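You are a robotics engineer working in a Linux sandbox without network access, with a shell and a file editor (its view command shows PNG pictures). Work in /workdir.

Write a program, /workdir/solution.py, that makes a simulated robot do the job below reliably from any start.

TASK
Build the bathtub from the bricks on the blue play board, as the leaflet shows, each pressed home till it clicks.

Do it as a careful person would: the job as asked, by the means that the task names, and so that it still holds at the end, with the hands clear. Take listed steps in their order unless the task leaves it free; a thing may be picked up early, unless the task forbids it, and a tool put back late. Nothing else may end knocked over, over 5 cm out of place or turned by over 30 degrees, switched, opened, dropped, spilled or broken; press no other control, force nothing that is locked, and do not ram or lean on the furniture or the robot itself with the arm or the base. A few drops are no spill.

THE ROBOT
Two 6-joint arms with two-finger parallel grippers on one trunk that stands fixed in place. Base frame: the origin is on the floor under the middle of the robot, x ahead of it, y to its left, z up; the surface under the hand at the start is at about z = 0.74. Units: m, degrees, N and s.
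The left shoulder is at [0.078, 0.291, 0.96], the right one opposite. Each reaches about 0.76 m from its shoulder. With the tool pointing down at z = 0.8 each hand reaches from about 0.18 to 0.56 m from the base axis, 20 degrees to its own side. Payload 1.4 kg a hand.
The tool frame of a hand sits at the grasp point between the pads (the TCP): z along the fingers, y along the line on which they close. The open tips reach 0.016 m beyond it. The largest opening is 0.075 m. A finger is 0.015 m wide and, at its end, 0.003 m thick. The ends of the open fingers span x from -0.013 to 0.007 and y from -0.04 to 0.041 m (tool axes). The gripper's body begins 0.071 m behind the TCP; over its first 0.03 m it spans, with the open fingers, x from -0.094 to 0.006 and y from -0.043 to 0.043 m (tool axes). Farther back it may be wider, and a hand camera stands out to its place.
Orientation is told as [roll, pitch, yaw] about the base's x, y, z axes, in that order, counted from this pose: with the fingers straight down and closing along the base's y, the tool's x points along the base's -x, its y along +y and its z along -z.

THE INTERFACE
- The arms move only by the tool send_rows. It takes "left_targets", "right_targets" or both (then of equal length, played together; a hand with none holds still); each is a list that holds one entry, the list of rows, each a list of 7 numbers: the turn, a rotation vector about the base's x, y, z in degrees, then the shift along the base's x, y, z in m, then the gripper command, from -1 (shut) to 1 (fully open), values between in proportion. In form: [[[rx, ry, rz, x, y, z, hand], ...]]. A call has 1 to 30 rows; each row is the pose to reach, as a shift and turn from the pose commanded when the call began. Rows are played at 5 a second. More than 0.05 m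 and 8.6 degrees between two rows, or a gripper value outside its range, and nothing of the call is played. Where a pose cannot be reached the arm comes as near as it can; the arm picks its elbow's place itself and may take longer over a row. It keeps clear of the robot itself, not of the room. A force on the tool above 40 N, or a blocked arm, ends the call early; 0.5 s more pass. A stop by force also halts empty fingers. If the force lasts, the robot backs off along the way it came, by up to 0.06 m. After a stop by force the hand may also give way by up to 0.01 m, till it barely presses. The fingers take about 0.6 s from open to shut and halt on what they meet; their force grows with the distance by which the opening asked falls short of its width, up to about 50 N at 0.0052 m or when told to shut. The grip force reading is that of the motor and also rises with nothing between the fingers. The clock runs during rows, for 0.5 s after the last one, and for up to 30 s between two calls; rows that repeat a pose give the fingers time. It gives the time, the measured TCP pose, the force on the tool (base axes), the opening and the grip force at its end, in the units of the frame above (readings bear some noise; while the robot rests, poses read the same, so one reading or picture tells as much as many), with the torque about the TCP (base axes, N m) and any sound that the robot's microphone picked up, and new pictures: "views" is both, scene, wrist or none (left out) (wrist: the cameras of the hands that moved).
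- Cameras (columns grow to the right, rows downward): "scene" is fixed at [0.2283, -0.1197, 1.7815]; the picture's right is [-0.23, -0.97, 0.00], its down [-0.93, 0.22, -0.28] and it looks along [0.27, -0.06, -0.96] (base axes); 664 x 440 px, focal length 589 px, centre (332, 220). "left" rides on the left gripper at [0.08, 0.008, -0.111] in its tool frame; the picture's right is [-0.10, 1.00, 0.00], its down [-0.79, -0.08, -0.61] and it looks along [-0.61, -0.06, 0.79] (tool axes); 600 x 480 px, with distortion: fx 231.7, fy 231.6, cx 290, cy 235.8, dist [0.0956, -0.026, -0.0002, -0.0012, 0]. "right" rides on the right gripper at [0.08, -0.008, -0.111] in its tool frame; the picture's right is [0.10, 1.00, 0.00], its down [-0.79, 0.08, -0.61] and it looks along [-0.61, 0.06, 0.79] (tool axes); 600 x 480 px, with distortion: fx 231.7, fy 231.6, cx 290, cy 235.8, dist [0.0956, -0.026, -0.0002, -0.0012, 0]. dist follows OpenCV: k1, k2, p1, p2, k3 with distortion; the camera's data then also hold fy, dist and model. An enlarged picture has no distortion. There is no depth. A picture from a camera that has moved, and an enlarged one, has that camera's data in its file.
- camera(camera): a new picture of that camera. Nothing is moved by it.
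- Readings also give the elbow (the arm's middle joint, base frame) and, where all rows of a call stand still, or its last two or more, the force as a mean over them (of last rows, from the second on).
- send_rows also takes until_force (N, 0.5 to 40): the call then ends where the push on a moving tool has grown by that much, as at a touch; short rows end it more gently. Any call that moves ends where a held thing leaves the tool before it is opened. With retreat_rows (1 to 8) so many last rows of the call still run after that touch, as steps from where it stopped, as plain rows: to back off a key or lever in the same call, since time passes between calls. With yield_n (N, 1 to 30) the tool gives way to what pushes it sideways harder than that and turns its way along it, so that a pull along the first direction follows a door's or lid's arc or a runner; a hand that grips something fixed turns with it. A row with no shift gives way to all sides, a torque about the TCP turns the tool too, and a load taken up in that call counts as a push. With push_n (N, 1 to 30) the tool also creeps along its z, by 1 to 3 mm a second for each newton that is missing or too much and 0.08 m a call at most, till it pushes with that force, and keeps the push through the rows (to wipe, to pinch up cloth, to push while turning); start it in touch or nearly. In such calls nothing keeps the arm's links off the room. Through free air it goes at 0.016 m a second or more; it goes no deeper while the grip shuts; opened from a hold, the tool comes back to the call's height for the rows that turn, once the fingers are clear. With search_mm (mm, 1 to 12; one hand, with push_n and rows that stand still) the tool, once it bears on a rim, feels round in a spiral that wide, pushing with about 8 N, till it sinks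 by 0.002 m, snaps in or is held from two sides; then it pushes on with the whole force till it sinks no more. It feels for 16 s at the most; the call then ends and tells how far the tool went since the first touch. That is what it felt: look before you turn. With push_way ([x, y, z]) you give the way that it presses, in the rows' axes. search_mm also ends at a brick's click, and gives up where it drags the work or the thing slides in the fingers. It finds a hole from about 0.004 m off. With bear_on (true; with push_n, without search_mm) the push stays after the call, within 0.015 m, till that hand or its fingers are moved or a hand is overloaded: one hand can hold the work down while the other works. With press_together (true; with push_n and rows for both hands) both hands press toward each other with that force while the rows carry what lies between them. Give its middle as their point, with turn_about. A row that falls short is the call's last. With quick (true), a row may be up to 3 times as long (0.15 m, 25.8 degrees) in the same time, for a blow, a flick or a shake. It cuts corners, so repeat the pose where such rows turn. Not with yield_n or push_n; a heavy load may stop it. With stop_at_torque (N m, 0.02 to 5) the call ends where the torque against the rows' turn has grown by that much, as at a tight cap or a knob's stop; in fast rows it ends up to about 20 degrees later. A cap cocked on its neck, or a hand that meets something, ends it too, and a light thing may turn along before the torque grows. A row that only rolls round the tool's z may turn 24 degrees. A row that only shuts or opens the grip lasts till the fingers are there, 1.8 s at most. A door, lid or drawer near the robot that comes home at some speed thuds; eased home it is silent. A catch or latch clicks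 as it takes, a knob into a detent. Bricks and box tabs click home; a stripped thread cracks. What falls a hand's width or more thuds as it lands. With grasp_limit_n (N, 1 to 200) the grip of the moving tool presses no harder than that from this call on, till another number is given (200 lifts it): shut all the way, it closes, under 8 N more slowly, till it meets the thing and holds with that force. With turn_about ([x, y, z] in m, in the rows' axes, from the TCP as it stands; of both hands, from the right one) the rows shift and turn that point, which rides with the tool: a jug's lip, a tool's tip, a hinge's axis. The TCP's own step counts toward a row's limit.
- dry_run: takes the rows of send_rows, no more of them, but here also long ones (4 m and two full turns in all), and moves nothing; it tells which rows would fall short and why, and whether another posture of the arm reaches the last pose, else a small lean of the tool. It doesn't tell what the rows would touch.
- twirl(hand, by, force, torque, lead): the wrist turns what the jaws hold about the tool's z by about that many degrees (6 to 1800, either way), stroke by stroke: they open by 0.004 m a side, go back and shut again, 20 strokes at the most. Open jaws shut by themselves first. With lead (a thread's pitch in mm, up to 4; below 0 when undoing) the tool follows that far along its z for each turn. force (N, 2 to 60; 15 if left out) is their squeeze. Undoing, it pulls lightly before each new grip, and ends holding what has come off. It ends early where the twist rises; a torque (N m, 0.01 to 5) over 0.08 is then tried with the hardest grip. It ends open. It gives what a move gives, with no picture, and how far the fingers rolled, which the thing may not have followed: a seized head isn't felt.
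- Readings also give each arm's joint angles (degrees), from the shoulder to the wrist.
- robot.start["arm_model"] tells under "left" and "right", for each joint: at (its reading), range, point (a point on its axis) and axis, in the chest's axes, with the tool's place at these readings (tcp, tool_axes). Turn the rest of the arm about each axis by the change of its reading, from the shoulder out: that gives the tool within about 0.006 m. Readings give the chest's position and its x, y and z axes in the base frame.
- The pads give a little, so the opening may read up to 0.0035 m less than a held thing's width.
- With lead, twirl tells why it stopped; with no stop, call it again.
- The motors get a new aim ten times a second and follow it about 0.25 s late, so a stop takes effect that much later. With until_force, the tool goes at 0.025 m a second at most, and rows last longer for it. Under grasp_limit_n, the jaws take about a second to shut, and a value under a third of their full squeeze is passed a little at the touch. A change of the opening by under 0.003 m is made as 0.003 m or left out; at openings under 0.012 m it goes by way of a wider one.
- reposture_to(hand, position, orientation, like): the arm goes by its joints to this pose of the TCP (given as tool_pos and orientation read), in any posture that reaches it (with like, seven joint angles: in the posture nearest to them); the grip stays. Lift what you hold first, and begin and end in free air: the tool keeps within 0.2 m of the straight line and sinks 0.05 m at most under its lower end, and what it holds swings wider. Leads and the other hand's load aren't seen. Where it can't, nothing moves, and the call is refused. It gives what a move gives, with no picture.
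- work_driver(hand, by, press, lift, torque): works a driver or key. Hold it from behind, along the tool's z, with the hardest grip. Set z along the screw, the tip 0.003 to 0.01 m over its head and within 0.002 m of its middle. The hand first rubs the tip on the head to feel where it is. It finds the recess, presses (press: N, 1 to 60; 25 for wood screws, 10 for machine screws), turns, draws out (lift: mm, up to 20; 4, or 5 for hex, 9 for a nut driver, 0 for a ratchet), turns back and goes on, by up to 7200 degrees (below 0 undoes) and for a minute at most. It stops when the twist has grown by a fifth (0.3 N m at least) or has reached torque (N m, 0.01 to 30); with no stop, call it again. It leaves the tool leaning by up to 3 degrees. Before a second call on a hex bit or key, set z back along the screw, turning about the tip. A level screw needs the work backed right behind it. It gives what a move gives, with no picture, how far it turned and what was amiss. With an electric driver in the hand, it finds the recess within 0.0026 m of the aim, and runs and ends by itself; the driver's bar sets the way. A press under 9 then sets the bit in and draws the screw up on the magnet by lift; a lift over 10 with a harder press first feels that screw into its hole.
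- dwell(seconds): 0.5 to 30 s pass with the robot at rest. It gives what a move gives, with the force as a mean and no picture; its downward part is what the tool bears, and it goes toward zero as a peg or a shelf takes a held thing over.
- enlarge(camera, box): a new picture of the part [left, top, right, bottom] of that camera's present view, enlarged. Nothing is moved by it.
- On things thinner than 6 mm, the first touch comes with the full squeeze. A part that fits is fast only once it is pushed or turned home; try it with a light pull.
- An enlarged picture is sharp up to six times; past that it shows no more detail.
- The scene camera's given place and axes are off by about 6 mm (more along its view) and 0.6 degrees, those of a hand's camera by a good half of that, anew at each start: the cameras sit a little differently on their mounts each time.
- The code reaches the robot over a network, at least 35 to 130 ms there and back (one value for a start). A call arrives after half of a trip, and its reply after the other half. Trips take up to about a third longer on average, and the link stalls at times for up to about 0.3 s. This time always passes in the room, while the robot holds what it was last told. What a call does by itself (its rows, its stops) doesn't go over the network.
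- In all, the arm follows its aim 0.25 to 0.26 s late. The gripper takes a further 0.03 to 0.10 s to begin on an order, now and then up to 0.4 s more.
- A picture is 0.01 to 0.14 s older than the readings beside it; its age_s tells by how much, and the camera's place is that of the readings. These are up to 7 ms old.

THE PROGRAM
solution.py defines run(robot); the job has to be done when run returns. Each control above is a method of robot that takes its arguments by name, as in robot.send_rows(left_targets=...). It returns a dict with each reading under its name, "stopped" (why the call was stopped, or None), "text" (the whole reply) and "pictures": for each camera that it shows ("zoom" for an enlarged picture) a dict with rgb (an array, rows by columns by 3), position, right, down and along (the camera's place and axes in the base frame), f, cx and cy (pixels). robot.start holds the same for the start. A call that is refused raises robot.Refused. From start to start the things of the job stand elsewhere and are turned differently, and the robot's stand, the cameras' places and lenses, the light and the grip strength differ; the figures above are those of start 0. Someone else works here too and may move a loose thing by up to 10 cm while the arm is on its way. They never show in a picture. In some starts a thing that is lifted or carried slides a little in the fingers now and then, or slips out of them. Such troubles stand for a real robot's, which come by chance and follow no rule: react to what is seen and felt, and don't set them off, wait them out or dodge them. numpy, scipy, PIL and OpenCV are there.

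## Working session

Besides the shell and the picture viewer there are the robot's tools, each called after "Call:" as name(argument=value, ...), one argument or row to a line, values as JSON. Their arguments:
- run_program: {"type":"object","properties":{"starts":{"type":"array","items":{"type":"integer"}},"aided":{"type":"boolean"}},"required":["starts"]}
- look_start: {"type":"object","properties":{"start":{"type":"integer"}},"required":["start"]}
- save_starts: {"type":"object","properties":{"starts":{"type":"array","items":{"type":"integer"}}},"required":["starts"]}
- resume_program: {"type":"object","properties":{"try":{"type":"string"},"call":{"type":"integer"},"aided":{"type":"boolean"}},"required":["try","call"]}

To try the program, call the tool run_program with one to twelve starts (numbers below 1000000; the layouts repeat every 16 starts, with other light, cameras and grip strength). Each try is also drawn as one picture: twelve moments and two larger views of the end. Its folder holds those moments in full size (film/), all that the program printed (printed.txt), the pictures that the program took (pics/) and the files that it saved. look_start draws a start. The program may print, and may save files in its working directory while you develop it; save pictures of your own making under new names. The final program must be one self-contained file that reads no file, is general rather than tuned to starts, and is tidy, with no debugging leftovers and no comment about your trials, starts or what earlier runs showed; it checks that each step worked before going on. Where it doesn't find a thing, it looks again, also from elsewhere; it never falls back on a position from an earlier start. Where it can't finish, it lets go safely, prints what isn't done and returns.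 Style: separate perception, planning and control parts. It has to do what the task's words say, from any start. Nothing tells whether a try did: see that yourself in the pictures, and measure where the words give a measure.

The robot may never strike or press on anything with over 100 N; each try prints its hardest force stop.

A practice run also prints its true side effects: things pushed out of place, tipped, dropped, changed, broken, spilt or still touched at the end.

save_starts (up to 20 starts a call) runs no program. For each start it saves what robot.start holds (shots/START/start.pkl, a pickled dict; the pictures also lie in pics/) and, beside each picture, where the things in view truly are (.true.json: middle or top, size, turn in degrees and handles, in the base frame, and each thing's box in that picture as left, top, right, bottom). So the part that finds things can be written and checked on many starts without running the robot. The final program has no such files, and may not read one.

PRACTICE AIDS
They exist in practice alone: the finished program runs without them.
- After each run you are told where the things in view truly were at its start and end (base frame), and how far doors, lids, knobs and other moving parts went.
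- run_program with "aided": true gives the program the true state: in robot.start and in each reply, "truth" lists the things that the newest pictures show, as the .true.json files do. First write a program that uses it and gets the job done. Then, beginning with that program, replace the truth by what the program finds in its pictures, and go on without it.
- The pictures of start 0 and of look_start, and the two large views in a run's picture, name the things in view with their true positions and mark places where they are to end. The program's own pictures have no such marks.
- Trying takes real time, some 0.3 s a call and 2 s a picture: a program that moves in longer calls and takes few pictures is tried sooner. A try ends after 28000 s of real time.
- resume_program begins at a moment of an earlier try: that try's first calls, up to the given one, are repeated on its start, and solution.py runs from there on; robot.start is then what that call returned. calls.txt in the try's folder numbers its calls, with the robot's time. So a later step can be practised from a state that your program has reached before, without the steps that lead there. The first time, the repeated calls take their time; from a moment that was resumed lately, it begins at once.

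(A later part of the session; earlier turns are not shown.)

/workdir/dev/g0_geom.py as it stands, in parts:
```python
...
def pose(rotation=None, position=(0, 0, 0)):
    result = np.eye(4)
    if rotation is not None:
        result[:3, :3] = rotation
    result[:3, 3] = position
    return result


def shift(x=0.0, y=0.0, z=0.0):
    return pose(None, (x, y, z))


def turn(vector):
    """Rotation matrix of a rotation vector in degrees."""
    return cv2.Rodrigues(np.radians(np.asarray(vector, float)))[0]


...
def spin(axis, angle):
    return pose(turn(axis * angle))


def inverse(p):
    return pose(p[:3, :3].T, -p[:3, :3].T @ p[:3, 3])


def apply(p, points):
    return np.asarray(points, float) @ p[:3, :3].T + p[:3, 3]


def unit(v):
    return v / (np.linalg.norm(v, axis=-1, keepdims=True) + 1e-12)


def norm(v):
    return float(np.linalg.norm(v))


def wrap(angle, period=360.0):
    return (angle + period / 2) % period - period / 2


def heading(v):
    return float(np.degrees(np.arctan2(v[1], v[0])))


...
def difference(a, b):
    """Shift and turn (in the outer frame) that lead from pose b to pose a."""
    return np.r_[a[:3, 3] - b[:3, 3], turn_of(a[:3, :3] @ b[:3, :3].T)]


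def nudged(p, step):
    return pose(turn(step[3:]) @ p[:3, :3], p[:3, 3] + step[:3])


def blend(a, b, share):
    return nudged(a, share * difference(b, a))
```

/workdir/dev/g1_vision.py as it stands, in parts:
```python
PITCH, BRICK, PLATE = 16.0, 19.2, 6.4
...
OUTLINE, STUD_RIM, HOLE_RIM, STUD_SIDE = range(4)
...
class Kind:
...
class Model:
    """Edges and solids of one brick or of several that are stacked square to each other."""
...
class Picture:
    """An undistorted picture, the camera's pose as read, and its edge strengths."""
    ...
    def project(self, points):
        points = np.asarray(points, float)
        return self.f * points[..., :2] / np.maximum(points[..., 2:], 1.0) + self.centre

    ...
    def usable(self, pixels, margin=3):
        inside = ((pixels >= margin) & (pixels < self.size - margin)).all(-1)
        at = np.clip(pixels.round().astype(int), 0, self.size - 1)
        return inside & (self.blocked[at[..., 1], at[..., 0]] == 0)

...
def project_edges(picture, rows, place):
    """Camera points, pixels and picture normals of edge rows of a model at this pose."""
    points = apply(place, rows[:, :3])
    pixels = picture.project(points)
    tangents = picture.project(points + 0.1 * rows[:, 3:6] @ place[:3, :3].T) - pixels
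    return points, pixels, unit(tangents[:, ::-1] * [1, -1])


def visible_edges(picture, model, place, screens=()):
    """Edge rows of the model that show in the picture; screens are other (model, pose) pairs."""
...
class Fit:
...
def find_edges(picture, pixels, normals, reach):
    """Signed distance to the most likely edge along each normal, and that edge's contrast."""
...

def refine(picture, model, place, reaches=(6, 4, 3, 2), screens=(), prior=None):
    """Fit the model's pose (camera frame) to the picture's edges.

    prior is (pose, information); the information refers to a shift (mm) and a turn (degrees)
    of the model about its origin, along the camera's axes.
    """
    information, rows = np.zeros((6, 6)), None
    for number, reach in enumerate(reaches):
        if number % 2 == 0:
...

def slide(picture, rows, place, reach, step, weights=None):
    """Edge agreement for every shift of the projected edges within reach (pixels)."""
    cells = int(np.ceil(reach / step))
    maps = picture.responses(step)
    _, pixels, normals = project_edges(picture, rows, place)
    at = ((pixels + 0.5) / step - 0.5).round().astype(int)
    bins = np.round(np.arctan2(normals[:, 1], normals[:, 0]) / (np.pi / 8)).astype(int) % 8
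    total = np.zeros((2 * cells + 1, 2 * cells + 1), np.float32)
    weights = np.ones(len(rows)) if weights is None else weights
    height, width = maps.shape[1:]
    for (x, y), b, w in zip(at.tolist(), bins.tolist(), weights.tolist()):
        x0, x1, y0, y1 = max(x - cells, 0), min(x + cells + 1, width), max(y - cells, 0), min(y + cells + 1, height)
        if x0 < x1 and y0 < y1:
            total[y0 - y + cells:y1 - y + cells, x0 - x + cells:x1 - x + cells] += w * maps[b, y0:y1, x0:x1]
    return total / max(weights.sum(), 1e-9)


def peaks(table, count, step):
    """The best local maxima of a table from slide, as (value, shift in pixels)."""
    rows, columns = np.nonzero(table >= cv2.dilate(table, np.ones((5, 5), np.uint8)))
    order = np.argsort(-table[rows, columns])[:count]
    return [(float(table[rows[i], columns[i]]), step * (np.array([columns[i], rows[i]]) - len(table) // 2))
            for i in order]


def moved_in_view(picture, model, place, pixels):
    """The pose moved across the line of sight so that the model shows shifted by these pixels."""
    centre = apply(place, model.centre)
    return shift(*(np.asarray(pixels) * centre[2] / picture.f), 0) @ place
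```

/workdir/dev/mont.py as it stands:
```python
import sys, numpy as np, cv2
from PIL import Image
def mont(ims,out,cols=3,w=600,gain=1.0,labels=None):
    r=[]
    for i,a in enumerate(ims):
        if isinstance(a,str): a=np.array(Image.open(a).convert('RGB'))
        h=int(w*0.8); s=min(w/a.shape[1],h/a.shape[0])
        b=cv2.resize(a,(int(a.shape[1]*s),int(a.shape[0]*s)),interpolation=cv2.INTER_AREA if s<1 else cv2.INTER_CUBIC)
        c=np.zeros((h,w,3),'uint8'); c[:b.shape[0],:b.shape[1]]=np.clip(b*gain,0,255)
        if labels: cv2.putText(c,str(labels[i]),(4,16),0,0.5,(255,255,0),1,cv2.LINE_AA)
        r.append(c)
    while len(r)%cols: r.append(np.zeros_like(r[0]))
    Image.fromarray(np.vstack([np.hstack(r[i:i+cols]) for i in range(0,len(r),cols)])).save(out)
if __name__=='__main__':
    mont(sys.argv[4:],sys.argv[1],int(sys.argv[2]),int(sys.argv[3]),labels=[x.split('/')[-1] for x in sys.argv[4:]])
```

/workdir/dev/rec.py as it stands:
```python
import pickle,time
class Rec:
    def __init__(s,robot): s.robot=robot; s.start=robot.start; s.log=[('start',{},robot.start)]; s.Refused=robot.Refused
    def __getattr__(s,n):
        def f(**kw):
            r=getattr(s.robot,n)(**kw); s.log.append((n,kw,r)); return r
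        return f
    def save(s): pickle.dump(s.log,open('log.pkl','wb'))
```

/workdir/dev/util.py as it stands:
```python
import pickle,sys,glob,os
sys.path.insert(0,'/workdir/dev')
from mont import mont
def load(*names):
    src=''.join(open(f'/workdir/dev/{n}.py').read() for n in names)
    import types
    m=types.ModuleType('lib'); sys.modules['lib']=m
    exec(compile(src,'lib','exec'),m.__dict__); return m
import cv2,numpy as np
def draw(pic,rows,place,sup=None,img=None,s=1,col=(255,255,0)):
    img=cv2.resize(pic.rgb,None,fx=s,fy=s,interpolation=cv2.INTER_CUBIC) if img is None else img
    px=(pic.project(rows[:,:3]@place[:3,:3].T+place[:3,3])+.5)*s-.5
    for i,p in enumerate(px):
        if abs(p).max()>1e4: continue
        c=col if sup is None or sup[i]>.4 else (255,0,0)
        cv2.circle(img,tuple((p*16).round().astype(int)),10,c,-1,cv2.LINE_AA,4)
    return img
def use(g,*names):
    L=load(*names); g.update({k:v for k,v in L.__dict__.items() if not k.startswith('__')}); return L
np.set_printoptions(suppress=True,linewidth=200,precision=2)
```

```bash
cd /workdir; cat > dev/g2_kin.py <<'E'

POINTING_DOWN = np.diag([-1.0, 1.0, -1.0])


class Kinematics:
    """Joint angles to tool pose and back, for an arm whose joints 2 to 4 are parallel."""

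    def __init__(self, model, chest):
        used = [i for i, (low, high) in enumerate(model["range"]) if high > low]
        self.rest, self.limits = np.array(model["at"])[used], np.array(model["range"])[used]
        self.points = 1000 * np.array(model["point"])[used] + chest
        self.axes = unit(np.array(model["axis"])[used])
        self.tool = pose(Rotation.from_matrix(np.array(model["tool_axes"]).T).as_matrix(),
                         1000 * np.array(model["tcp"]) + chest)
        self.foot = self.points[0, :2]
        self.wrist = self.points[4] + self.axes[4] * ((self.points[5] - self.points[4]) @ self.axes[4])
        self.outward = np.cross(self.axes[1], Z)

    def forward(self, angles):
        result = np.eye(4)
        for point, axis, angle in zip(self.points, self.axes, angles - self.rest):
            rotation = turn(axis * angle)
            result = result @ pose(rotation, point - rotation @ point)
        return result @ self.tool

    def _flat(self, v):
        return complex(v @ self.outward, -v[2])

    @staticmethod
    def _swing(axis, a, b):
        return np.degrees(np.arctan2(axis @ np.cross(a, b), a @ b - (a @ axis) * (b @ axis)))

    def solve(self, tool):
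        """Joint angles with the elbow up, and the arm's reserve of length (below 0: out of reach)."""
        motion = tool @ inverse(self.tool)
        wrist = apply(motion, self.wrist) - self.points[0]
        pan = wrap(heading(wrist) - heading(self.wrist - self.points[0]))
        back = turn(-pan * Z)
        rotation, wrist = back @ motion[:3, :3], back @ wrist + self.points[0]
        bend, lean, roll = self.axes[1], self.axes[4], self.axes[5]
        aim = rotation @ roll
        side = np.sign(bend @ np.cross(lean, roll))
        fifth = side * np.degrees(np.arcsin(np.clip(aim @ bend, -1, 1)) - np.arcsin(roll @ bend))
        pitch = self._swing(bend, turn(lean * fifth) @ roll, aim)
        sixth = self._swing(roll, lean, (turn(bend * pitch) @ turn(lean * fifth)).T @ rotation @ lean)
        upper, lower = self._flat(self.points[2] - self.points[1]), self._flat(self.points[3] - self.points[2])
        span = self._flat(wrist - turn(bend * pitch) @ (self.wrist - self.points[3]) - self.points[1])
        cosine = (abs(span) ** 2 - abs(upper) ** 2 - abs(lower) ** 2) / (2 * abs(upper) * abs(lower))
        third = np.arccos(np.clip(cosine, -1, 1)) - np.angle(lower / upper)
        second, third = np.degrees([np.angle(span / (upper + lower * np.exp(1j * third))), third])
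        angles = self.rest + [pan * self.axes[0, 2], second, third, pitch - second - third, fifth, sixth]
        angles[3:] = wrap(angles[3:])
        return angles, abs(upper) + abs(lower) - abs(span)

    def margin(self, tool):
        """How far the pose is from the arm's limits, in degrees or, for its length, millimetres."""
        angles, reserve = self.solve(tool)
        return min(reserve, (angles - self.limits[:, 0]).min(), (self.limits[:, 1] - angles).min())


def read_pose(reply, side):
    rotation = Rotation.from_euler("xyz", reply[side + "_orientation"], degrees=True).as_matrix()
    return pose(rotation @ POINTING_DOWN, 1000 * np.array(reply[side + "_tool_pos"]))

E
cat > /tmp/f.py <<'E'
import sys; sys.path.insert(0,'/workdir/dev')
from util import *
L=use(globals(),'g0_geom','g2_kin')
log=pickle.load(open('runs/006_start13/log.pkl','rb'))
for run in ('runs/006_start13','runs/005_start4'):
  log=pickle.load(open(run+'/log.pkl','rb'))
  for side in ('left','right'):
    K=Kinematics(log[0][2]['arm_model'][side],1000*np.array(log[0][2]['chest position'])); E=[];D=[]
    for n,kw,r in log:
        if n=='send_rows':
            T=read_pose(r,side); q=np.delete(r[side+'_joint angles'],2); s,_=K.solve(T)
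            E.append(np.r_[s-q,difference(K.forward(s),T)])
    print(side,np.abs(E).max(0))
for pitch in (0,10,20,30,45,60):
  print(pitch,[ max([r for r in range(300,800,2) if K.margin(pose(turn(Z*yaw)@turn(-Y*0)@POINTING_DOWN if pitch==0 else turn(-Y*pitch)@turn(Z*yaw)@POINTING_DOWN,[60+r,-300,765]))>4]+[0]) for yaw in (0,45,90,110)])
print([ (r,K.solve(pose(POINTING_DOWN,[60+r,-300,765]))[0]) for r in (200,300,400,460)])
E
python3 /tmp/f.py
cat > dev/x_arm0.py <<'E'
class A0:
    def __init__(s,robot,side):
        s.robot,s.side,s.r=robot,side,robot.start
        s.K=Kinematics(robot.start['arm_model'][side],1000*np.array(robot.start['chest position'])) if 'arm_model' in robot.start else None
        s.cmd=s.T; s.g=1.
    @property
    def T(s): return read_pose(s.r,s.side)
    @property
    def q(s): return s.K.solve(s.T)[0]
    @property
    def F(s): return np.array(s.r[s.side+'_ft_force'])
    def play(s,poses,g=None,**kw):
        s.g=s.g if g is None else g
        rows=[]
        for p in poses:
            d=difference(p,s.cmd); rows.append([*map(float,d[3:]),*map(float,d[:3]/1000),float(s.g)])
        s.r=s.robot.send_rows(**{s.side+'_targets':[rows]},**kw); s.cmd=poses[-1]; return s.r
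    def go(s,T,g=None,step=35,astep=7,hold=0,**kw):
        d=difference(T,s.cmd); n=int(max(1,np.ceil(norm(d[:3])/step),np.ceil(norm(d[3:])/astep)))
        return s.play([blend(s.cmd,T,k/n) for k in range(1,n+1)]+[T]*hold,g,**kw)
np.set_printoptions(suppress=True,linewidth=200,precision=2)
E
cat dev/g0_geom.py dev/g2_kin.py dev/x_arm0.py dev/rec.py > solution.py; cat >> solution.py <<'E'
def run(robot):
    a=A0(robot,'right'); out=[]
    T0=pose(turn(Z*20)@POINTING_DOWN,[480,-200,800]); a.go(T0,hold=2); q0=a.K.solve(T0)[0]
    sc=np.array([1,1.5,2,2,2,2])
    for v in list(np.arange(0,1.01,.1))+list(np.arange(.9,-1.01,-.1))+list(np.arange(-.9,.5,.1)):
        qc=q0+v*sc; a.play([a.K.forward(qc)]); out.append(('ramp',qc-q0,a.q-q0,a.F,np.array(a.r['right_torque'])))
    for k in range(3):
        a.play([a.cmd]*5); out.append(('wait',qc-q0,a.q-q0,a.F,np.array(a.r['right_torque'])))
    rng=np.random.default_rng(0)
    for mode in (0,1,2):
      for k in range(5):
        qt=q0+rng.uniform(-.5,.5,6)
        amp={0:[1.5,1.3,1.1,.9,.7,.5],1:np.repeat([1.0,.8,.6,.4],2),2:np.linspace(2,.4,12)}[mode]
        sg={0:(-1.)**np.arange(6),1:np.repeat([1,-1,1,-1],2),2:(-1.)**np.arange(12)}[mode]
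        a.play([a.K.forward(qt+m*s*sc*.8) for m,s in zip(amp,sg)]+[a.K.forward(qt)]); out.append((f'dith{mode}',qt-q0,a.q-q0,a.F,difference(a.T,a.cmd)))
    pickle.dump(out,open('out.pkl','wb'))
E
```

```text
left [0.07 0.07 0.12 0.1  0.07 0.11 0.   0.03 0.01 0.   0.   0.  ]
right [0.09 0.06 0.07 0.09 0.08 0.09 0.06 0.02 0.   0.   0.   0.  ]
left [0.08 0.05 0.06 0.   0.06 0.08 0.   0.   0.   0.   0.   0.  ]
right [0.09 0.1  0.15 0.1  0.07 0.09 0.03 0.05 0.01 0.   0.   0.  ]
0 [486, 498, 528, 542]
10 [528, 540, 570, 584]
20 [570, 582, 610, 626]
30 [612, 622, 650, 662]
45 [670, 678, 698, 710]
60 [716, 720, 732, 738]
[(200, array([  0.03,  17.48, 141.25,  21.26,  90.01,   0.02])), (300, array([  0.02,  32.96, 115.13,  31.91,  90.01,   0.01])), (400, array([ 0.02, 50.49, 82.39, 47.12, 90.01,  0.01])), (460, array([ 0.01, 65.45, 53.11, 61.44, 90.01,  0.01]))]
```

Call:
run_program(
  starts=[4,15],
)

```text
start 4: the program crashed; ended at 44 s after 50 calls; force stops 0; side effects: none; picture: runs/007_start4/film.png
truly, at the start (base frame, m): green base plate middle [0.507, -0.221, 0.753], turned 91.0 degrees; yellow two-by-four brick middle [0.449, -0.017, 0.759], turned 98.0 degrees; yellow two-by-four brick middle [0.464, 0.15, 0.759], turned -89.0 degrees; white two-by-eight building plate middle [0.435, -0.401, 0.752], turned 53.0 degrees; white two-by-eight building plate middle [0.523, 0.024, 0.753], turned 91.0 degrees; blue two-by-three building plate middle [0.595, -0.6, 0.753], turned -168.0 degrees; blue two-by-three building plate middle [0.619, -0.341, 0.753], turned -156.0 degrees; white one-by-six brick middle [0.514, -0.453, 0.759], turned 90.0 degrees; white one-by-six brick middle [0.639, -0.029, 0.759], turned 108.0 degrees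; white one-by-four brick middle [0.558, -0.479, 0.759], turned -69.0 degrees; white one-by-four brick middle [0.493, -0.095, 0.759], turned -91.0 degrees; pink round brick middle [0.578, 0.018, 0.759], turned -168.0 degrees; brown one-by-four building plate middle [0.516, 0.148, 0.753], turned 88.0 degrees; purple one-by-two brick middle [0.616, -0.481, 0.759], turned 46.0 degrees; red round brick middle [0.592, -0.059, 0.759], turned 72.0 degrees; blue round brick middle [0.57, 0.157, 0.759], turned -171.0 degrees
truly, at the end (base frame, m): green base plate middle [0.499, -0.25, 0.753], turned 91.0 degrees; yellow two-by-four brick middle [0.449, -0.017, 0.759], turned 98.0 degrees; yellow two-by-four brick middle [0.464, 0.15, 0.759], turned -89.0 degrees; white two-by-eight building plate middle [0.435, -0.401, 0.752], turned 53.0 degrees; white two-by-eight building plate middle [0.523, 0.024, 0.753], turned 91.0 degrees; blue two-by-three building plate middle [0.619, -0.341, 0.753], turned -156.0 degrees; white one-by-six brick middle [0.514, -0.453, 0.759], turned 90.0 degrees; white one-by-six brick middle [0.639, -0.029, 0.759], turned 108.0 degrees; white one-by-four brick middle [0.558, -0.479, 0.759], turned -69.0 degrees; white one-by-four brick middle [0.493, -0.095, 0.759], turned -91.0 degrees; pink round brick middle [0.578, 0.018, 0.759], turned -168.0 degrees; brown one-by-four building plate middle [0.516, 0.148, 0.753], turned 88.0 degrees; purple one-by-two brick middle [0.616, -0.481, 0.759], turned 46.0 degrees; red round brick middle [0.592, -0.059, 0.759], turned 72.0 degrees; blue round brick middle [0.57, 0.157, 0.759], turned -171.0 degrees; grey one-by-two brick middle [0.461, 0.089, 0.759], turned 92.0 degrees
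Traceback (most recent call last):
  File "solution.py", line 194, in run
    a.play([a.K.forward(qt+m*s*sc*.8) for m,s in zip(amp,sg)]+[a.K.forward(qt)]); out.append((f'dith{mode}',qt-q0,a.q-q0,a.F,difference(a.T,a.cmd)))
    ~~~~~~^^^^^^^^^^^^^^^^^^^^^^^^^^^^^^^^^^^^^^^^^^^^^^^^^^^^^^^^^^^^^^^^^^^^^^
  File "solution.py", line 167, in play
    s.r=s.robot.send_rows(**{s.side+'_targets':[rows]},**kw); s.cmd=poses[-1]; return s.r
        ~~~~~~~~~~~~~~~~~^^^^^^^^^^^^^^^^^^^^^^^^^^^^^^^^^^^
Refused: row 2 steps farther than a row can; nothing moved

start 15: the program crashed; ended at 43 s after 50 calls; force stops 0; side effects: none; picture: runs/007_start15/film.png
truly, at the start (base frame, m): green base plate middle [0.534, -0.182, 0.753], turned 9.0 degrees; yellow two-by-four brick middle [0.641, 0.162, 0.759], turned -90.0 degrees; yellow two-by-four brick middle [0.463, -0.076, 0.759], turned -12.0 degrees; white two-by-eight building plate middle [0.47, -0.396, 0.753], turned -87.0 degrees; white two-by-eight building plate middle [0.606, -0.057, 0.753], turned -178.0 degrees; blue two-by-three building plate middle [0.556, -0.519, 0.753], turned -91.0 degrees; blue two-by-three building plate middle [0.605, -0.337, 0.753], turned 118.0 degrees; white one-by-six brick middle [0.528, -0.398, 0.759], turned 68.0 degrees; white one-by-six brick middle [0.457, 0.054, 0.759], turned -152.0 degrees; white one-by-four brick middle [0.634, -0.559, 0.759], turned -75.0 degrees; white one-by-four brick middle [0.432, 0.129, 0.757], turned -158.0 degrees; pink round brick middle [0.629, 0.002, 0.759], turned -48.0 degrees; brown one-by-four building plate middle [0.517, 0.161, 0.753], turned 89.0 degrees; purple one-by-two brick middle [0.637, -0.49, 0.759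], turned -39.0 degrees; grey one-by-two brick middle [0.47, -0.495, 0.759], turned -74.0 degrees; red round brick middle [0.589, 0.11, 0.759], turned -105.0 degrees
truly, at the end (base frame, m): green base plate middle [0.534, -0.182, 0.753], turned 9.0 degrees; yellow two-by-four brick middle [0.641, 0.162, 0.759], turned -90.0 degrees; yellow two-by-four brick middle [0.463, -0.076, 0.759], turned -12.0 degrees; white two-by-eight building plate middle [0.47, -0.396, 0.753], turned -87.0 degrees; white two-by-eight building plate middle [0.606, -0.057, 0.753], turned -178.0 degrees; blue two-by-three building plate middle [0.556, -0.519, 0.753], turned -91.0 degrees; blue two-by-three building plate middle [0.605, -0.337, 0.753], turned 118.0 degrees; white one-by-six brick middle [0.528, -0.398, 0.759], turned 68.0 degrees; white one-by-six brick middle [0.457, 0.054, 0.759], turned -152.0 degrees; white one-by-four brick middle [0.634, -0.559, 0.759], turned -75.0 degrees; white one-by-four brick middle [0.432, 0.129, 0.757], turned -158.0 degrees; pink round brick middle [0.629, 0.002, 0.759], turned -48.0 degrees; brown one-by-four building plate middle [0.517, 0.161, 0.753], turned 89.0 degrees; purple one-by-two brick middle [0.637, -0.49, 0.759], turned -39.0 degrees; grey one-by-two brick middle [0.47, -0.495, 0.759], turned -74.0 degrees; red round brick middle [0.589, 0.11, 0.759], turned -105.0 degrees
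Traceback (most recent call last):
  File "solution.py", line 194, in run
    a.play([a.K.forward(qt+m*s*sc*.8) for m,s in zip(amp,sg)]+[a.K.forward(qt)]); out.append((f'dith{mode}',qt-q0,a.q-q0,a.F,difference(a.T,a.cmd)))
    ~~~~~~^^^^^^^^^^^^^^^^^^^^^^^^^^^^^^^^^^^^^^^^^^^^^^^^^^^^^^^^^^^^^^^^^^^^^^
  File "solution.py", line 167, in play
    s.r=s.robot.send_rows(**{s.side+'_targets':[rows]},**kw); s.cmd=poses[-1]; return s.r
        ~~~~~~~~~~~~~~~~~^^^^^^^^^^^^^^^^^^^^^^^^^^^^^^^^^^^
Refused: row 2 steps farther than a row can; nothing moved
```

```bash
cd /workdir; cat dev/g0_geom.py dev/g2_kin.py dev/x_arm0.py dev/rec.py > solution.py; cat >> solution.py <<'E'
def run(robot):
    a=A0(robot,'right'); out=[]
    T0=pose(turn(Z*20)@POINTING_DOWN,[480,-200,835]); a.go(T0,hold=2); q0=a.K.solve(T0)[0]
    sc=np.array([1,1.2,-1.6,1.5,1.5,1.5])
    for v in list(np.arange(0,1.01,.1))+list(np.arange(.9,-1.01,-.1))+list(np.arange(-.9,.5,.1)):
        qc=q0+v*sc; a.play([a.K.forward(qc)]); out.append(('ramp',qc-q0,a.q-q0,a.F,np.array(a.r['right_torque'])))
    for k in range(3):
        a.play([a.cmd]*5); out.append(('wait',qc-q0,a.q-q0,a.F,np.array(a.r['right_torque'])))
    rng=np.random.default_rng(0)
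    for mode in (0,1,2):
      for k in range(5):
        qt=q0+rng.uniform(-.5,.5,6)
        amp={0:[1.5,1.3,1.1,.9,.7,.5],1:np.repeat([1.0,.8,.6,.4],2),2:np.linspace(1.6,.4,12)}[mode]
        sg={0:(-1.)**np.arange(6),1:np.repeat([1,-1,1,-1],2),2:(-1.)**np.arange(12)}[mode]
        a.play([a.K.forward(qt+m*s*sc*.8) for m,s in zip(amp,sg)]+[a.K.forward(qt)]); out.append((f'dith{mode}',qt-q0,a.q-q0,a.F,difference(a.T,a.cmd)))
    pickle.dump(out,open('out.pkl','wb'))
E
```

```text
(no output)
```

Call:
run_program(
  starts=[4,15],
)

```text
start 4: the program ran to its end; ended at 80 s after 64 calls; force stops 0; side effects: none; picture: runs/008_start4/film.png
truly, at the start (base frame, m): green base plate middle [0.507, -0.221, 0.753], turned 91.0 degrees; yellow two-by-four brick middle [0.449, -0.017, 0.759], turned 98.0 degrees; yellow two-by-four brick middle [0.464, 0.15, 0.759], turned -89.0 degrees; white two-by-eight building plate middle [0.435, -0.401, 0.752], turned 53.0 degrees; white two-by-eight building plate middle [0.523, 0.024, 0.753], turned 91.0 degrees; blue two-by-three building plate middle [0.595, -0.6, 0.753], turned -168.0 degrees; blue two-by-three building plate middle [0.619, -0.341, 0.753], turned -156.0 degrees; white one-by-six brick middle [0.514, -0.453, 0.759], turned 90.0 degrees; white one-by-six brick middle [0.639, -0.029, 0.759], turned 108.0 degrees; white one-by-four brick middle [0.558, -0.479, 0.759], turned -69.0 degrees; white one-by-four brick middle [0.493, -0.095, 0.759], turned -91.0 degrees; pink round brick middle [0.578, 0.018, 0.759], turned -168.0 degrees; brown one-by-four building plate middle [0.516, 0.148, 0.753], turned 88.0 degrees; purple one-by-two brick middle [0.616, -0.481, 0.759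], turned 46.0 degrees; red round brick middle [0.592, -0.059, 0.759], turned 72.0 degrees; blue round brick middle [0.57, 0.157, 0.759], turned -171.0 degrees
truly, at the end (base frame, m): green base plate middle [0.507, -0.221, 0.753], turned 91.0 degrees; yellow two-by-four brick middle [0.449, -0.017, 0.759], turned 98.0 degrees; yellow two-by-four brick middle [0.464, 0.15, 0.759], turned -89.0 degrees; white two-by-eight building plate middle [0.435, -0.401, 0.752], turned 53.0 degrees; white two-by-eight building plate middle [0.523, 0.024, 0.753], turned 91.0 degrees; blue two-by-three building plate middle [0.619, -0.341, 0.753], turned -156.0 degrees; white one-by-six brick middle [0.514, -0.453, 0.759], turned 90.0 degrees; white one-by-six brick middle [0.639, -0.029, 0.759], turned 108.0 degrees; white one-by-four brick middle [0.558, -0.479, 0.759], turned -69.0 degrees; white one-by-four brick middle [0.493, -0.095, 0.759], turned -91.0 degrees; pink round brick middle [0.578, 0.018, 0.759], turned -168.0 degrees; brown one-by-four building plate middle [0.516, 0.148, 0.753], turned 88.0 degrees; purple one-by-two brick middle [0.616, -0.481, 0.759], turned 46.0 degrees; red round brick middle [0.592, -0.059, 0.759], turned 72.0 degrees; blue round brick middle [0.57, 0.157, 0.759], turned -171.0 degrees; grey one-by-two brick middle [0.461, 0.089, 0.759], turned 92.0 degrees

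start 15: the program ran to its end; ended at 81 s after 64 calls; force stops 0; side effects: none; picture: runs/008_start15/film.png
truly, at the start (base frame, m): green base plate middle [0.534, -0.182, 0.753], turned 9.0 degrees; yellow two-by-four brick middle [0.641, 0.162, 0.759], turned -90.0 degrees; yellow two-by-four brick middle [0.463, -0.076, 0.759], turned -12.0 degrees; white two-by-eight building plate middle [0.47, -0.396, 0.753], turned -87.0 degrees; white two-by-eight building plate middle [0.606, -0.057, 0.753], turned -178.0 degrees; blue two-by-three building plate middle [0.556, -0.519, 0.753], turned -91.0 degrees; blue two-by-three building plate middle [0.605, -0.337, 0.753], turned 118.0 degrees; white one-by-six brick middle [0.528, -0.398, 0.759], turned 68.0 degrees; white one-by-six brick middle [0.457, 0.054, 0.759], turned -152.0 degrees; white one-by-four brick middle [0.634, -0.559, 0.759], turned -75.0 degrees; white one-by-four brick middle [0.432, 0.129, 0.757], turned -158.0 degrees; pink round brick middle [0.629, 0.002, 0.759], turned -48.0 degrees; brown one-by-four building plate middle [0.517, 0.161, 0.753], turned 89.0 degrees; purple one-by-two brick middle [0.637, -0.49, 0.759], turned -39.0 degrees; grey one-by-two brick middle [0.47, -0.495, 0.759], turned -74.0 degrees; red round brick middle [0.589, 0.11, 0.759], turned -105.0 degrees
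truly, at the end (base frame, m): green base plate middle [0.534, -0.182, 0.753], turned 9.0 degrees; yellow two-by-four brick middle [0.641, 0.162, 0.759], turned -90.0 degrees; yellow two-by-four brick middle [0.463, -0.076, 0.759], turned -12.0 degrees; white two-by-eight building plate middle [0.47, -0.396, 0.753], turned -87.0 degrees; white two-by-eight building plate middle [0.606, -0.057, 0.753], turned -178.0 degrees; blue two-by-three building plate middle [0.556, -0.519, 0.753], turned -91.0 degrees; blue two-by-three building plate middle [0.605, -0.337, 0.753], turned 118.0 degrees; white one-by-six brick middle [0.528, -0.398, 0.759], turned 68.0 degrees; white one-by-six brick middle [0.457, 0.054, 0.759], turned -152.0 degrees; white one-by-four brick middle [0.634, -0.559, 0.759], turned -75.0 degrees; white one-by-four brick middle [0.432, 0.129, 0.757], turned -158.0 degrees; pink round brick middle [0.629, 0.002, 0.759], turned -48.0 degrees; brown one-by-four building plate middle [0.517, 0.161, 0.753], turned 89.0 degrees; purple one-by-two brick middle [0.637, -0.49, 0.759], turned -39.0 degrees; grey one-by-two brick middle [0.47, -0.495, 0.759], turned -74.0 degrees; red round brick middle [0.589, 0.11, 0.759], turned -105.0 degrees
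```

```bash
cd /workdir; python3 -c "import matplotlib; print(matplotlib.__version__)"; cat > dev/plot.py <<'E'
import numpy as np, cv2
def plot(series,w=480,h=360,title='',diag=False):
    img=np.full((h,w,3),255,'uint8'); A=np.vstack([np.c_[x,y] for x,y in series]); lo,hi=A.min(0),A.max(0); hi=hi+1e-9; m=(hi-lo)*.05; lo=lo-m; hi=hi+m
    f=lambda p:((p-lo)/(hi-lo)*[w-40,-(h-25)]+[38,h-20]).round().astype(np.int32)
    for ax in (0,1):
        st=10**np.floor(np.log10((hi-lo)[ax]/3)); st*= 5 if (hi-lo)[ax]/st>20 else 2 if (hi-lo)[ax]/st>8 else 1
        for v in np.arange(np.ceil(lo[ax]/st),hi[ax]/st)*st:
            a,b=lo.copy(),hi.copy(); a[ax]=b[ax]=v; cv2.line(img,tuple(f(a)),tuple(f(b)),(220,220,220))
            cv2.putText(img,'%g'%round(v,4),tuple(f(a)+([-10,14] if ax==0 else [-36,4])),0,.38,(0,0,0),1,cv2.LINE_AA)
    cols=[(200,0,0),(0,0,220),(0,150,0),(200,120,0),(150,0,150),(0,150,150)]
    for i,(x,y) in enumerate(series):
        p=f(np.c_[x,y]); cv2.polylines(img,[p],False,cols[i%6],1,cv2.LINE_AA)
        for q in p: cv2.circle(img,tuple(q),2,cols[i%6],-1)
    cv2.putText(img,title,(45,14),0,.5,(0,0,0),1,cv2.LINE_AA); return img
E
cat > /tmp/g.py <<'E'
import sys; sys.path.insert(0,'/workdir/dev')
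from util import *
from plot import plot
O=[pickle.load(open(r+'/out.pkl','rb')) for r in sorted(glob.glob('runs/008_*'))]
ims=[plot([([o[1][j] for o in out if o[0] in('ramp','wait')],[o[2][j] for o in out if o[0] in('ramp','wait')]) for out in O],title=f'j{j+1}',h=384) for j in range(6)]
mont(ims,'pics/a.png',3,480)
for out in O:
    for o in out:
        if o[0].startswith('dith'): print(o[0],o[2]-o[1],o[4])
E
python3 /tmp/g.py
```

```text
dith0 [ 0.03  0.28  0.16 -0.21 -0.   -0.14] [-0.53 -0.03 -2.8  -0.06  0.23  0.18]
dith0 [-0.02 -0.14  0.24  0.37 -0.08 -0.01] [-2.38 -0.54  0.43 -0.04  0.48 -0.01]
dith0 [ 0.07  0.39  0.21 -0.17 -0.08 -0.11] [-1.28  0.34 -3.73 -0.03  0.44  0.18]
dith0 [-0.07 -0.06  0.26 -0.1  -0.06 -0.22] [-0.6  -0.76 -0.6   0.03  0.12  0.15]
dith0 [ 0.01  0.16  0.33 -0.08  0.05 -0.02] [-1.64 -0.52 -2.38 -0.15  0.4   0.03]
dith1 [ 0.2   0.05  0.34 -0.05  0.18 -0.02] [-1.72  0.52 -1.57 -0.26  0.28  0.22]
dith1 [ 0.08 -0.34  0.74 -0.19  0.13 -0.06] [-2.12 -0.4  -0.27 -0.17  0.17  0.14]
dith1 [ 0.16  0.13  0.32 -0.06  0.13 -0.07] [-1.77  0.31 -2.13 -0.22  0.36  0.23]
dith1 [-0.02 -0.17  0.67 -0.09 -0.08 -0.29] [-2.51 -0.74 -1.23 -0.01  0.42  0.27]
dith1 [ 0.09  0.27  0.27  0.01 -0.08 -0.13] [-2.07  0.3  -2.89 -0.05  0.55  0.22]
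dith2 [-0.06  0.35  0.02  0.19 -0.11 -0.03] [-1.55 -0.58 -2.49 -0.03  0.57 -0.03]
dith2 [-0.09  0.11  0.13  0.04 -0.01 -0.22] [-0.8  -1.09 -1.21 -0.06  0.27  0.13]
dith2 [-0.07  0.16  0.17 -0.02 -0.05 -0.22] [-0.97 -0.84 -1.79 -0.03  0.32  0.15]
dith2 [ 0.21  0.12  0.41 -0.06  0.14 -0.03] [-2.27  0.56 -2.37 -0.25  0.42  0.24]
dith2 [ 0.14 -0.17  0.48 -0.15 -0.01 -0.17] [-1.61  0.57 -0.6  -0.03  0.17  0.31]
dith0 [-0.04  0.05  0.26  0.03 -0.1  -0.22] [-1.47 -0.59 -1.3   0.    0.36  0.18]
dith0 [ 0.01 -0.04  0.16 -0.36 -0.06 -0.08] [ 0.68  0.39 -0.58  0.12 -0.21  0.1 ]
dith0 [-0.02  0.26  0.55 -0.27 -0.16 -0.11] [-2.21 -0.32 -4.03  0.02  0.56  0.08]
dith0 [-0.06 -0.04  0.21  0.04 -0.14 -0.01] [-1.13 -0.33 -0.49  0.09  0.25 -0.05]
dith0 [ 0.1   0.32 -0.32  0.04 -0.19 -0.14] [ 0.43  1.32 -1.18  0.18  0.09  0.23]
dith1 [-0.04  0.28  0.19 -0.12 -0.01 -0.16] [-0.96 -0.64 -2.77 -0.07  0.35  0.12]
dith1 [-0.   -0.2   0.17  0.25 -0.07 -0.14] [-1.45 -0.26  1.03  0.02  0.24  0.13]
dith1 [ 0.03  0.27  0.17 -0.2  -0.29 -0.2 ] [-0.81  0.74 -2.73  0.23  0.3   0.23]
dith1 [ 0.08 -0.15  0.56 -0.5  -0.14 -0.1 ] [-0.64  0.8  -1.33  0.16 -0.05  0.17]
dith1 [ 0.01  0.33  0.23 -0.02  0.02 -0.11] [-1.7  -0.47 -3.19 -0.14  0.51  0.12]
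dith2 [-0.01  0.21  0.06 -0.1  -0.15 -0.07] [-0.39  0.25 -1.79  0.1   0.19  0.07]
dith2 [ 0.01 -0.27  0.27 -0.13  0.05  0.08] [-0.23 -0.06  0.89 -0.02 -0.14 -0.07]
dith2 [ 0.04 -0.39  0.42 -0.01 -0.08 -0.02] [-1.31  0.19  1.31  0.08  0.04  0.05]
dith2 [ 0.03  0.    0.12  0.06  0.01 -0.  ] [-0.9  -0.   -0.37 -0.06  0.17  0.04]
dith2 [-0.16  0.01 -0.15  0.32 -0.11 -0.17] [-0.35 -1.1   0.7   0.07  0.2   0.01]Traceback (most recent call last):
  File "<string>", line 1, in <module>
    import matplotlib; print(matplotlib.__version__)
    ^^^^^^^^^^^^^^^^^
ModuleNotFoundError: No module named 'matplotlib'
```

View /workdir/pics/a.png

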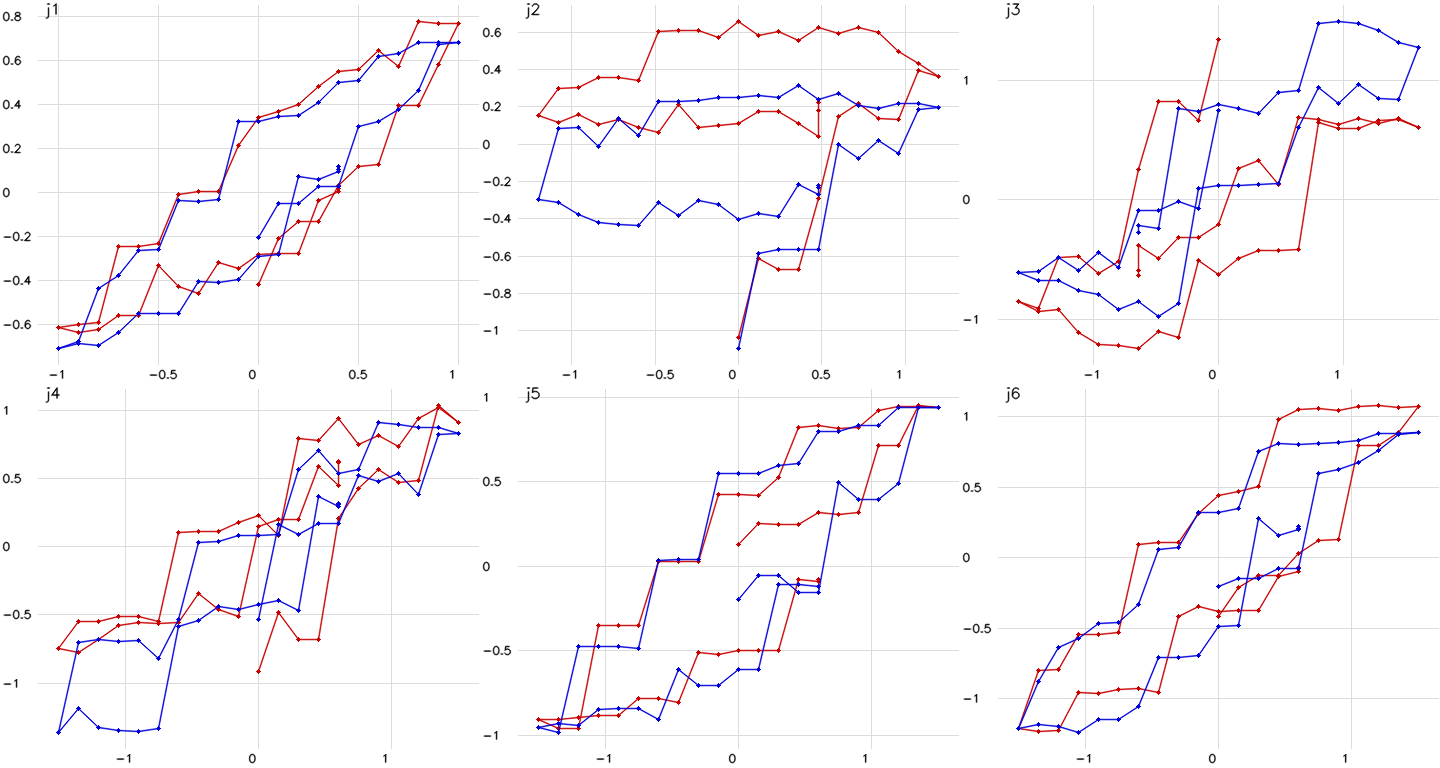

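```bash
cd /workdir; python3 - <<'E'
s=open('dev/g1_vision.py').read()
a=s.index('def refine('); b=s.index('def slide(')
s=s[:a]+'''def adjust(sights, place, reach, prior):
    """One round of pulling edge rows onto the picture's edges; sights are (picture, rows) pairs."""
    matches = []
    for picture, rows in sights:
        _, pixels, normals = project_edges(picture, rows, place)
        offset, contrast = find_edges(picture, pixels, normals, reach)
        matches.append((picture, rows[:, :3], pixels + offset[:, None] * normals, normals, clarity(contrast)))
    for width in (0.8, 0.5, 0.35):
        information, pull = np.zeros((6, 6)), np.zeros(6)
        for picture, model_points, found, normals, trust in matches:
            points = apply(place, model_points)
            miss = ((found - picture.project(points)) * normals).sum(1)
            along = picture.f / points[:, 2:] * np.c_[normals, -(normals * points[:, :2]).sum(1) / points[:, 2]]
            jacobian = np.c_[along, np.radians(np.cross(points - place[:3, 3], along))]
            weight = trust / (1 + (miss / (width * reach)) ** 2) ** 2 / (0.5 + 0.25 * reach) ** 2
            information += jacobian.T @ (weight[:, None] * jacobian)
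            pull += jacobian.T @ (weight * miss)
        matrix = information + 0.02 * np.eye(6)
        if prior is not None:
            matrix, pull = matrix + prior[1], pull + prior[1] @ difference(prior[0], place)
        place = nudged(place, np.linalg.solve(matrix, pull))
    return place, information


def clarity(contrast):
    return contrast ** 2 / (contrast ** 2 + 0.012 ** 2)


def support_of(picture, rows, place):
    """For each edge row, from 0 to 1: whether the picture has an edge there."""
    if not len(rows):
        return np.zeros(0)
    _, pixels, normals = project_edges(picture, rows, place)
    offset, contrast = find_edges(picture, pixels, normals, 3)
    return clarity(contrast) * np.exp(-0.5 * (offset / 1.0) ** 2)


def belief(place, axes, shifts, turns):
    """A prior for refine: the pose with its spreads along and about the given axes (camera frame)."""
    information = np.zeros((6, 6))
    information[:3, :3] = axes @ np.diag(np.asarray(shifts, float) ** -2) @ axes.T
    information[3:, 3:] = axes @ np.diag(np.asarray(turns, float) ** -2) @ axes.T
    return place, information


def refine(picture, model, place, reaches=(6, 4, 3, 2), screens=(), prior=None):
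    """Fit the model's pose (camera frame) to the picture's edges."""
    information, rows = np.zeros((6, 6)), None
    for number, reach in enumerate(reaches):
        if number % 2 == 0:
            rows = visible_edges(picture, model, place, screens)
        if len(rows) < 12:
            return Fit(place, rows, np.zeros(len(rows)), information)
        place, information = adjust([(picture, rows)], place, reach, prior)
    return Fit(place, rows, support_of(picture, rows, place), information)


'''+s[b:]
s+='''
# A finger in the tool's frame; y counts outward from its pad.
TIP = 16.0
FINGER_TIP_OUTER, FINGER_KINK, FINGER_ROOT = (6.6, 2.5, TIP), (5.9, 7.5, -10.8), (6.6, 29.6, -65.4)
FINGER_TIP_FRONT, FINGER_TIP_BACK, FINGER_BACK = (5.1, 0.0, 16.5), (-8.0, 0.0, 15.7), (-41.6, 1.4, -24.0)


def on_finger(points, opening, side):
    return (np.array(points, float) + [0, opening / 2, 0]) * [1, side, 1]


def finger_edges(opening):
    rows = []
    for side in (-1, 1):
        for a, b, shares in ((FINGER_TIP_OUTER, FINGER_KINK, np.linspace(0.12, 0.9, 14)),
                             (FINGER_KINK, FINGER_ROOT, np.linspace(0.08, 0.7, 14)),
                             (FINGER_TIP_FRONT, FINGER_TIP_BACK, np.linspace(0.2, 0.8, 4 * (opening > 50))),
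                             (FINGER_TIP_OUTER, FINGER_TIP_FRONT, np.linspace(0.3, 0.7, 3))):
            a, b = on_finger([a, b], opening, side)
            rows += [[*(a + share * (b - a)), *unit(b - a), OUTLINE, 0] for share in shares]
    return np.array(rows)


def locate_fingers(shots, guess):
    """The tool's pose in the hand camera's frame, from (picture, opening) pairs."""
    sights = []
    for picture, opening in shots:
        rows = finger_edges(opening)
        sights.append((picture, rows[picture.usable(picture.project(apply(guess, rows[:, :3])))]))
    prior, best = belief(guess, np.eye(3), (5, 5, 6), (0.25, 0.25, 0.25)), (0.0, guess)
    for depth in (-8, -4, 0, 4, 8):
        place = nudged(guess, np.r_[depth * unit(guess[:3, 3]), 0, 0, 0])
        table = sum(slide(picture, rows, place, 50, 2) for picture, rows in sights)
        place = shift(*peaks(table, 1, 2)[0][1] * (place[2, 3] + 10) / sights[0][0].f, 0) @ place
        for reach in (6, 4, 3, 2, 2):
            place = adjust(sights, place, reach, prior)[0]
        score = np.concatenate([support_of(picture, rows, place) for picture, rows in sights]).mean()
        best = max(best, (score, place), key=lambda entry: entry[0])
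    return best


def mask_gripper(picture, tool, opening, inner_faces=True):
    """Mark the pixels that the gripper covers; a held brick lies in front of the inner faces."""
    tip = [FINGER_TIP_OUTER, FINGER_TIP_FRONT, FINGER_KINK, (6, 0, -10.8)]
    root = [FINGER_KINK, (6, 0, -10.8), FINGER_ROOT, (6.6, 2, -65.4)]
    if inner_faces:
        tip, root = tip + [FINGER_TIP_BACK, FINGER_BACK], root + [FINGER_BACK, (-80, 3, -62), (-80, 29, -62)]
    solids = [on_finger(part, opening, side) for part in (tip, root) for side in (-1, 1)]
    solids.append(np.array([(x, y, z) for x in (9, -94) for y in (-70, 70) for z in (-61, -75)], float))
    picture.blocked = np.zeros_like(picture.blocked)
    for solid in solids:
        corners = np.clip(picture.project(apply(tool, solid)), -2e4, 2e4).round().astype(np.int32)
        cv2.fillConvexPoly(picture.blocked, cv2.convexHull(corners), 1)
    margin = int(3 + 0.4 * picture.f / 150)
    picture.blocked = cv2.dilate(picture.blocked, np.ones((2 * margin + 1, 2 * margin + 1), np.uint8))
    picture._responses = {}

'''
open('dev/g1_vision.py','w').write(s)
E
cat > dev/x_arm1.py <<'E'
import pickle,os
def dump(name,pic,fits=()):
    img=pic.rgb.copy(); img[pic.blocked>0]//=2
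    for f in fits:
        px=pic.project(apply(f.place,f.rows[:,:3]))
        for p,s in zip(px,f.support): cv2.circle(img,tuple((p*16).round().astype(int)),10,(255,255,0) if s>.4 else (255,0,0),-1,cv2.LINE_AA,4)
    cv2.imwrite(name+'.jpg',img[...,::-1])
class A1(A0):
    def __init__(s,robot,side):
        s.robot,s.side,s.r=robot,side,robot.start; s.cmd=s.T; s.g=1.; s.n=0
        if 'arm_model' in robot.start:
            s.K=Kinematics(robot.start['arm_model'][side],1000*np.array(robot.start['chest position']))
            s.raw=robot.start['pictures'][side]; s.tool=inverse(Picture(s.raw).camera)@s.T; s.E=np.zeros(6)
    def save(s,name): pickle.dump({k:v for k,v in s.__dict__.items() if k!='robot' and k!='K'}|{'K':s.K.__dict__},open(name,'wb'))
    def load(s,name):
        d=pickle.load(open(name,'rb')); s.K=Kinematics.__new__(Kinematics); s.K.__dict__=d.pop('K'); s.__dict__.update(d)
    @property
    def w(s): return 1000*s.r[s.side+'_gripper_width']
    @property
    def true(s): return nudged(s.T,s.E)
    @property
    def cam(s): return s.true@inverse(s.tool)
    def look(s,centre,half):
        c=np.array(centre,float); u=s.raw['f']*c[:2]/c[2]+[s.raw['cx'],s.raw['cy']]; h=max(50,half/c[2]*s.raw['f'])
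        pic=Picture(s.robot.enlarge(camera=s.side,box=[int(u[0]-h),int(u[1]-h*.8),int(u[0]+h),int(u[1]+h*.8)])['pictures']['zoom'])
        return pic
    def calib(s):
        shots=[]
        for g in (-.4,1):
            s.play([s.cmd]*2,g); shots.append((s.look(apply(s.tool,[0,0,-5]),65),s.w))
        sc,t=locate_fingers(shots,s.tool); print('fingers',round(sc,2),difference(t,s.tool)); s.tool=t
    def say(s,tag):
        print(tag,'t',s.r['time'],'T-cmd',difference(s.T,s.cmd),'p',s.T[:3,3],'F',s.F,'w',round(s.w,1),s.r[s.side+'_grip_force'],s.r['stopped'],{k:v for k,v in s.r.items() if not k.startswith(('left_','right_','chest','right j','left j')) and k not in('text','time','pictures','stopped','truth')})
def find(pic,M,P,reach,prior=None,screens=(),n=3):
    rows=visible_edges(pic,M,P,screens)
    tb=slide(pic,rows,P,reach,2,np.where(rows[:,6]==0,2.,1.))
    return max([refine(pic,M,moved_in_view(pic,M,P,sh),(8,6,4,4,3,3,2,2),screens,prior) for v,sh in peaks(tb,n,2)],key=lambda f:f.score)
def truth(robot,name,near=None):
    c=[x for x in robot.start['truth'] if x['name'].startswith(name)]
    g=min(c,key=lambda x:norm(np.array(x['centre'][:2])*1000-near)) if near is not None else c[0]
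    return pose(turn(Z*g['yaw']),[g['centre'][0]*1000,g['centre'][1]*1000,747])
def near_yaw(P,yaw,period=180): return P@spin(Z,round((yaw-heading(P[:3,0]))/period)*period)
DOWN=pose(POINTING_DOWN)
E
cat dev/g0_geom.py dev/g1_vision.py dev/g2_kin.py dev/x_arm0.py dev/x_arm1.py dev/rec.py > dev/x_base.py; cp dev/x_base.py solution.py; cat >> solution.py <<'E'
def run(robot):
    a=A1(robot,'right')
    B=truth(robot,'green'); Yw=near_yaw(truth(robot,'yellow',[450,-20]),60)
    MB=Model([(Kind('g',10,6,PLATE),pose())]); MY=Model([(Kind('y',4,2,BRICK),pose())],1.5,16)
    a.go(pose(POINTING_DOWN,[400,-250,880])); a.calib()
    def base(screens=(),reach=60,half=90):
        nonlocal B
        pic=a.look(apply(a.tool,[0,0,20]),half); mask_gripper(pic,a.tool,a.w)
        f=find(pic,MB,inverse(a.cam)@B,reach,screens=screens); a.E=difference(B@inverse(f.place)@a.tool,a.T); print('base',round(f.score,2),'E',a.E); return pic,f
    a.go(pose(POINTING_DOWN,B[:3,3]+[-20,0,70]),hold=1); pic,f=base(); dump('b0',pic,[f])
    G=shift(0,0,TIP+6)@DOWN
    for k,h in enumerate((45,25)):
        a.go(nudged(shift(0,0,h)@Yw@G,-a.E),g=0.5,hold=2)
        P=inverse(a.cam)@Yw; pic=a.look(P[:3,3],55); mask_gripper(pic,a.tool,a.w)
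        f=find(pic,MY,P,50,belief(P,P[:3,:3],(20,20,4),(1,1,10))); dump(f'y{k}',pic,[f]); print('yellow',f.score,difference(a.cam@f.place,Yw)); Yw=a.cam@f.place
    a.go(nudged(Yw@G,-a.E),step=10,hold=2); a.say('down')
    a.play([a.cmd]*2,-1); a.say('shut')
    H=inverse(a.true)@Yw; H[1,3]=0
    a.go(shift(0,0,45)@a.cmd,step=15,hold=1); a.say('lift')
    def held(pic):
        mask_gripper(pic,a.tool,a.w,False); P=a.tool@H
        f=find(pic,MY,P,20,belief(P,a.tool[:3,:3],(5,2,5),(2,5,2))); h=inverse(a.tool)@f.place
        print('held',round(f.score,2),difference(h,inverse(DOWN))); return h,f
    pic=a.look((a.tool@H)[:3,3],50); H,f=held(pic); dump('h0',pic,[f])
    goal=near_yaw(B@shift(-32,0,PLATE)@spin(Z,90),0)
    a.go(nudged(shift(0,0,30)@goal@inverse(H),-a.E),hold=1)
    for k,h in enumerate((10,7,7)):
        pic,f=base([(MY,a.tool@H)],30,70); H,f2=held(pic); dump(f'p{k}',pic,[f,f2])
        err=difference(a.true@H,goal); print('err',err)
        want=nudged(shift(0,0,h)@goal@inverse(H),-a.E)
        a.go(want if k==0 else nudged(a.cmd,difference(want,a.T)),step=10,hold=1); a.say('mv')
    pic,f=base([(MY,a.tool@H)],30,70); H,f2=held(pic); print('err',difference(a.true@H,goal))
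    a.save('a.pkl'); pickle.dump((B,H,goal),open('s.pkl','wb'))
    for k in range(10):
        a.go(shift(0,0,-3)@a.cmd,hold=1); a.say('push')
        pic,f=base([(MY,a.tool@H)],10,70); H,f2=held(pic); print('   err',difference(a.true@H,goal)); dump(f'q{k}',pic,[f,f2])
        if a.r['stopped']: break
    print(a.r['text'])
E
```

```text
(no output)
```

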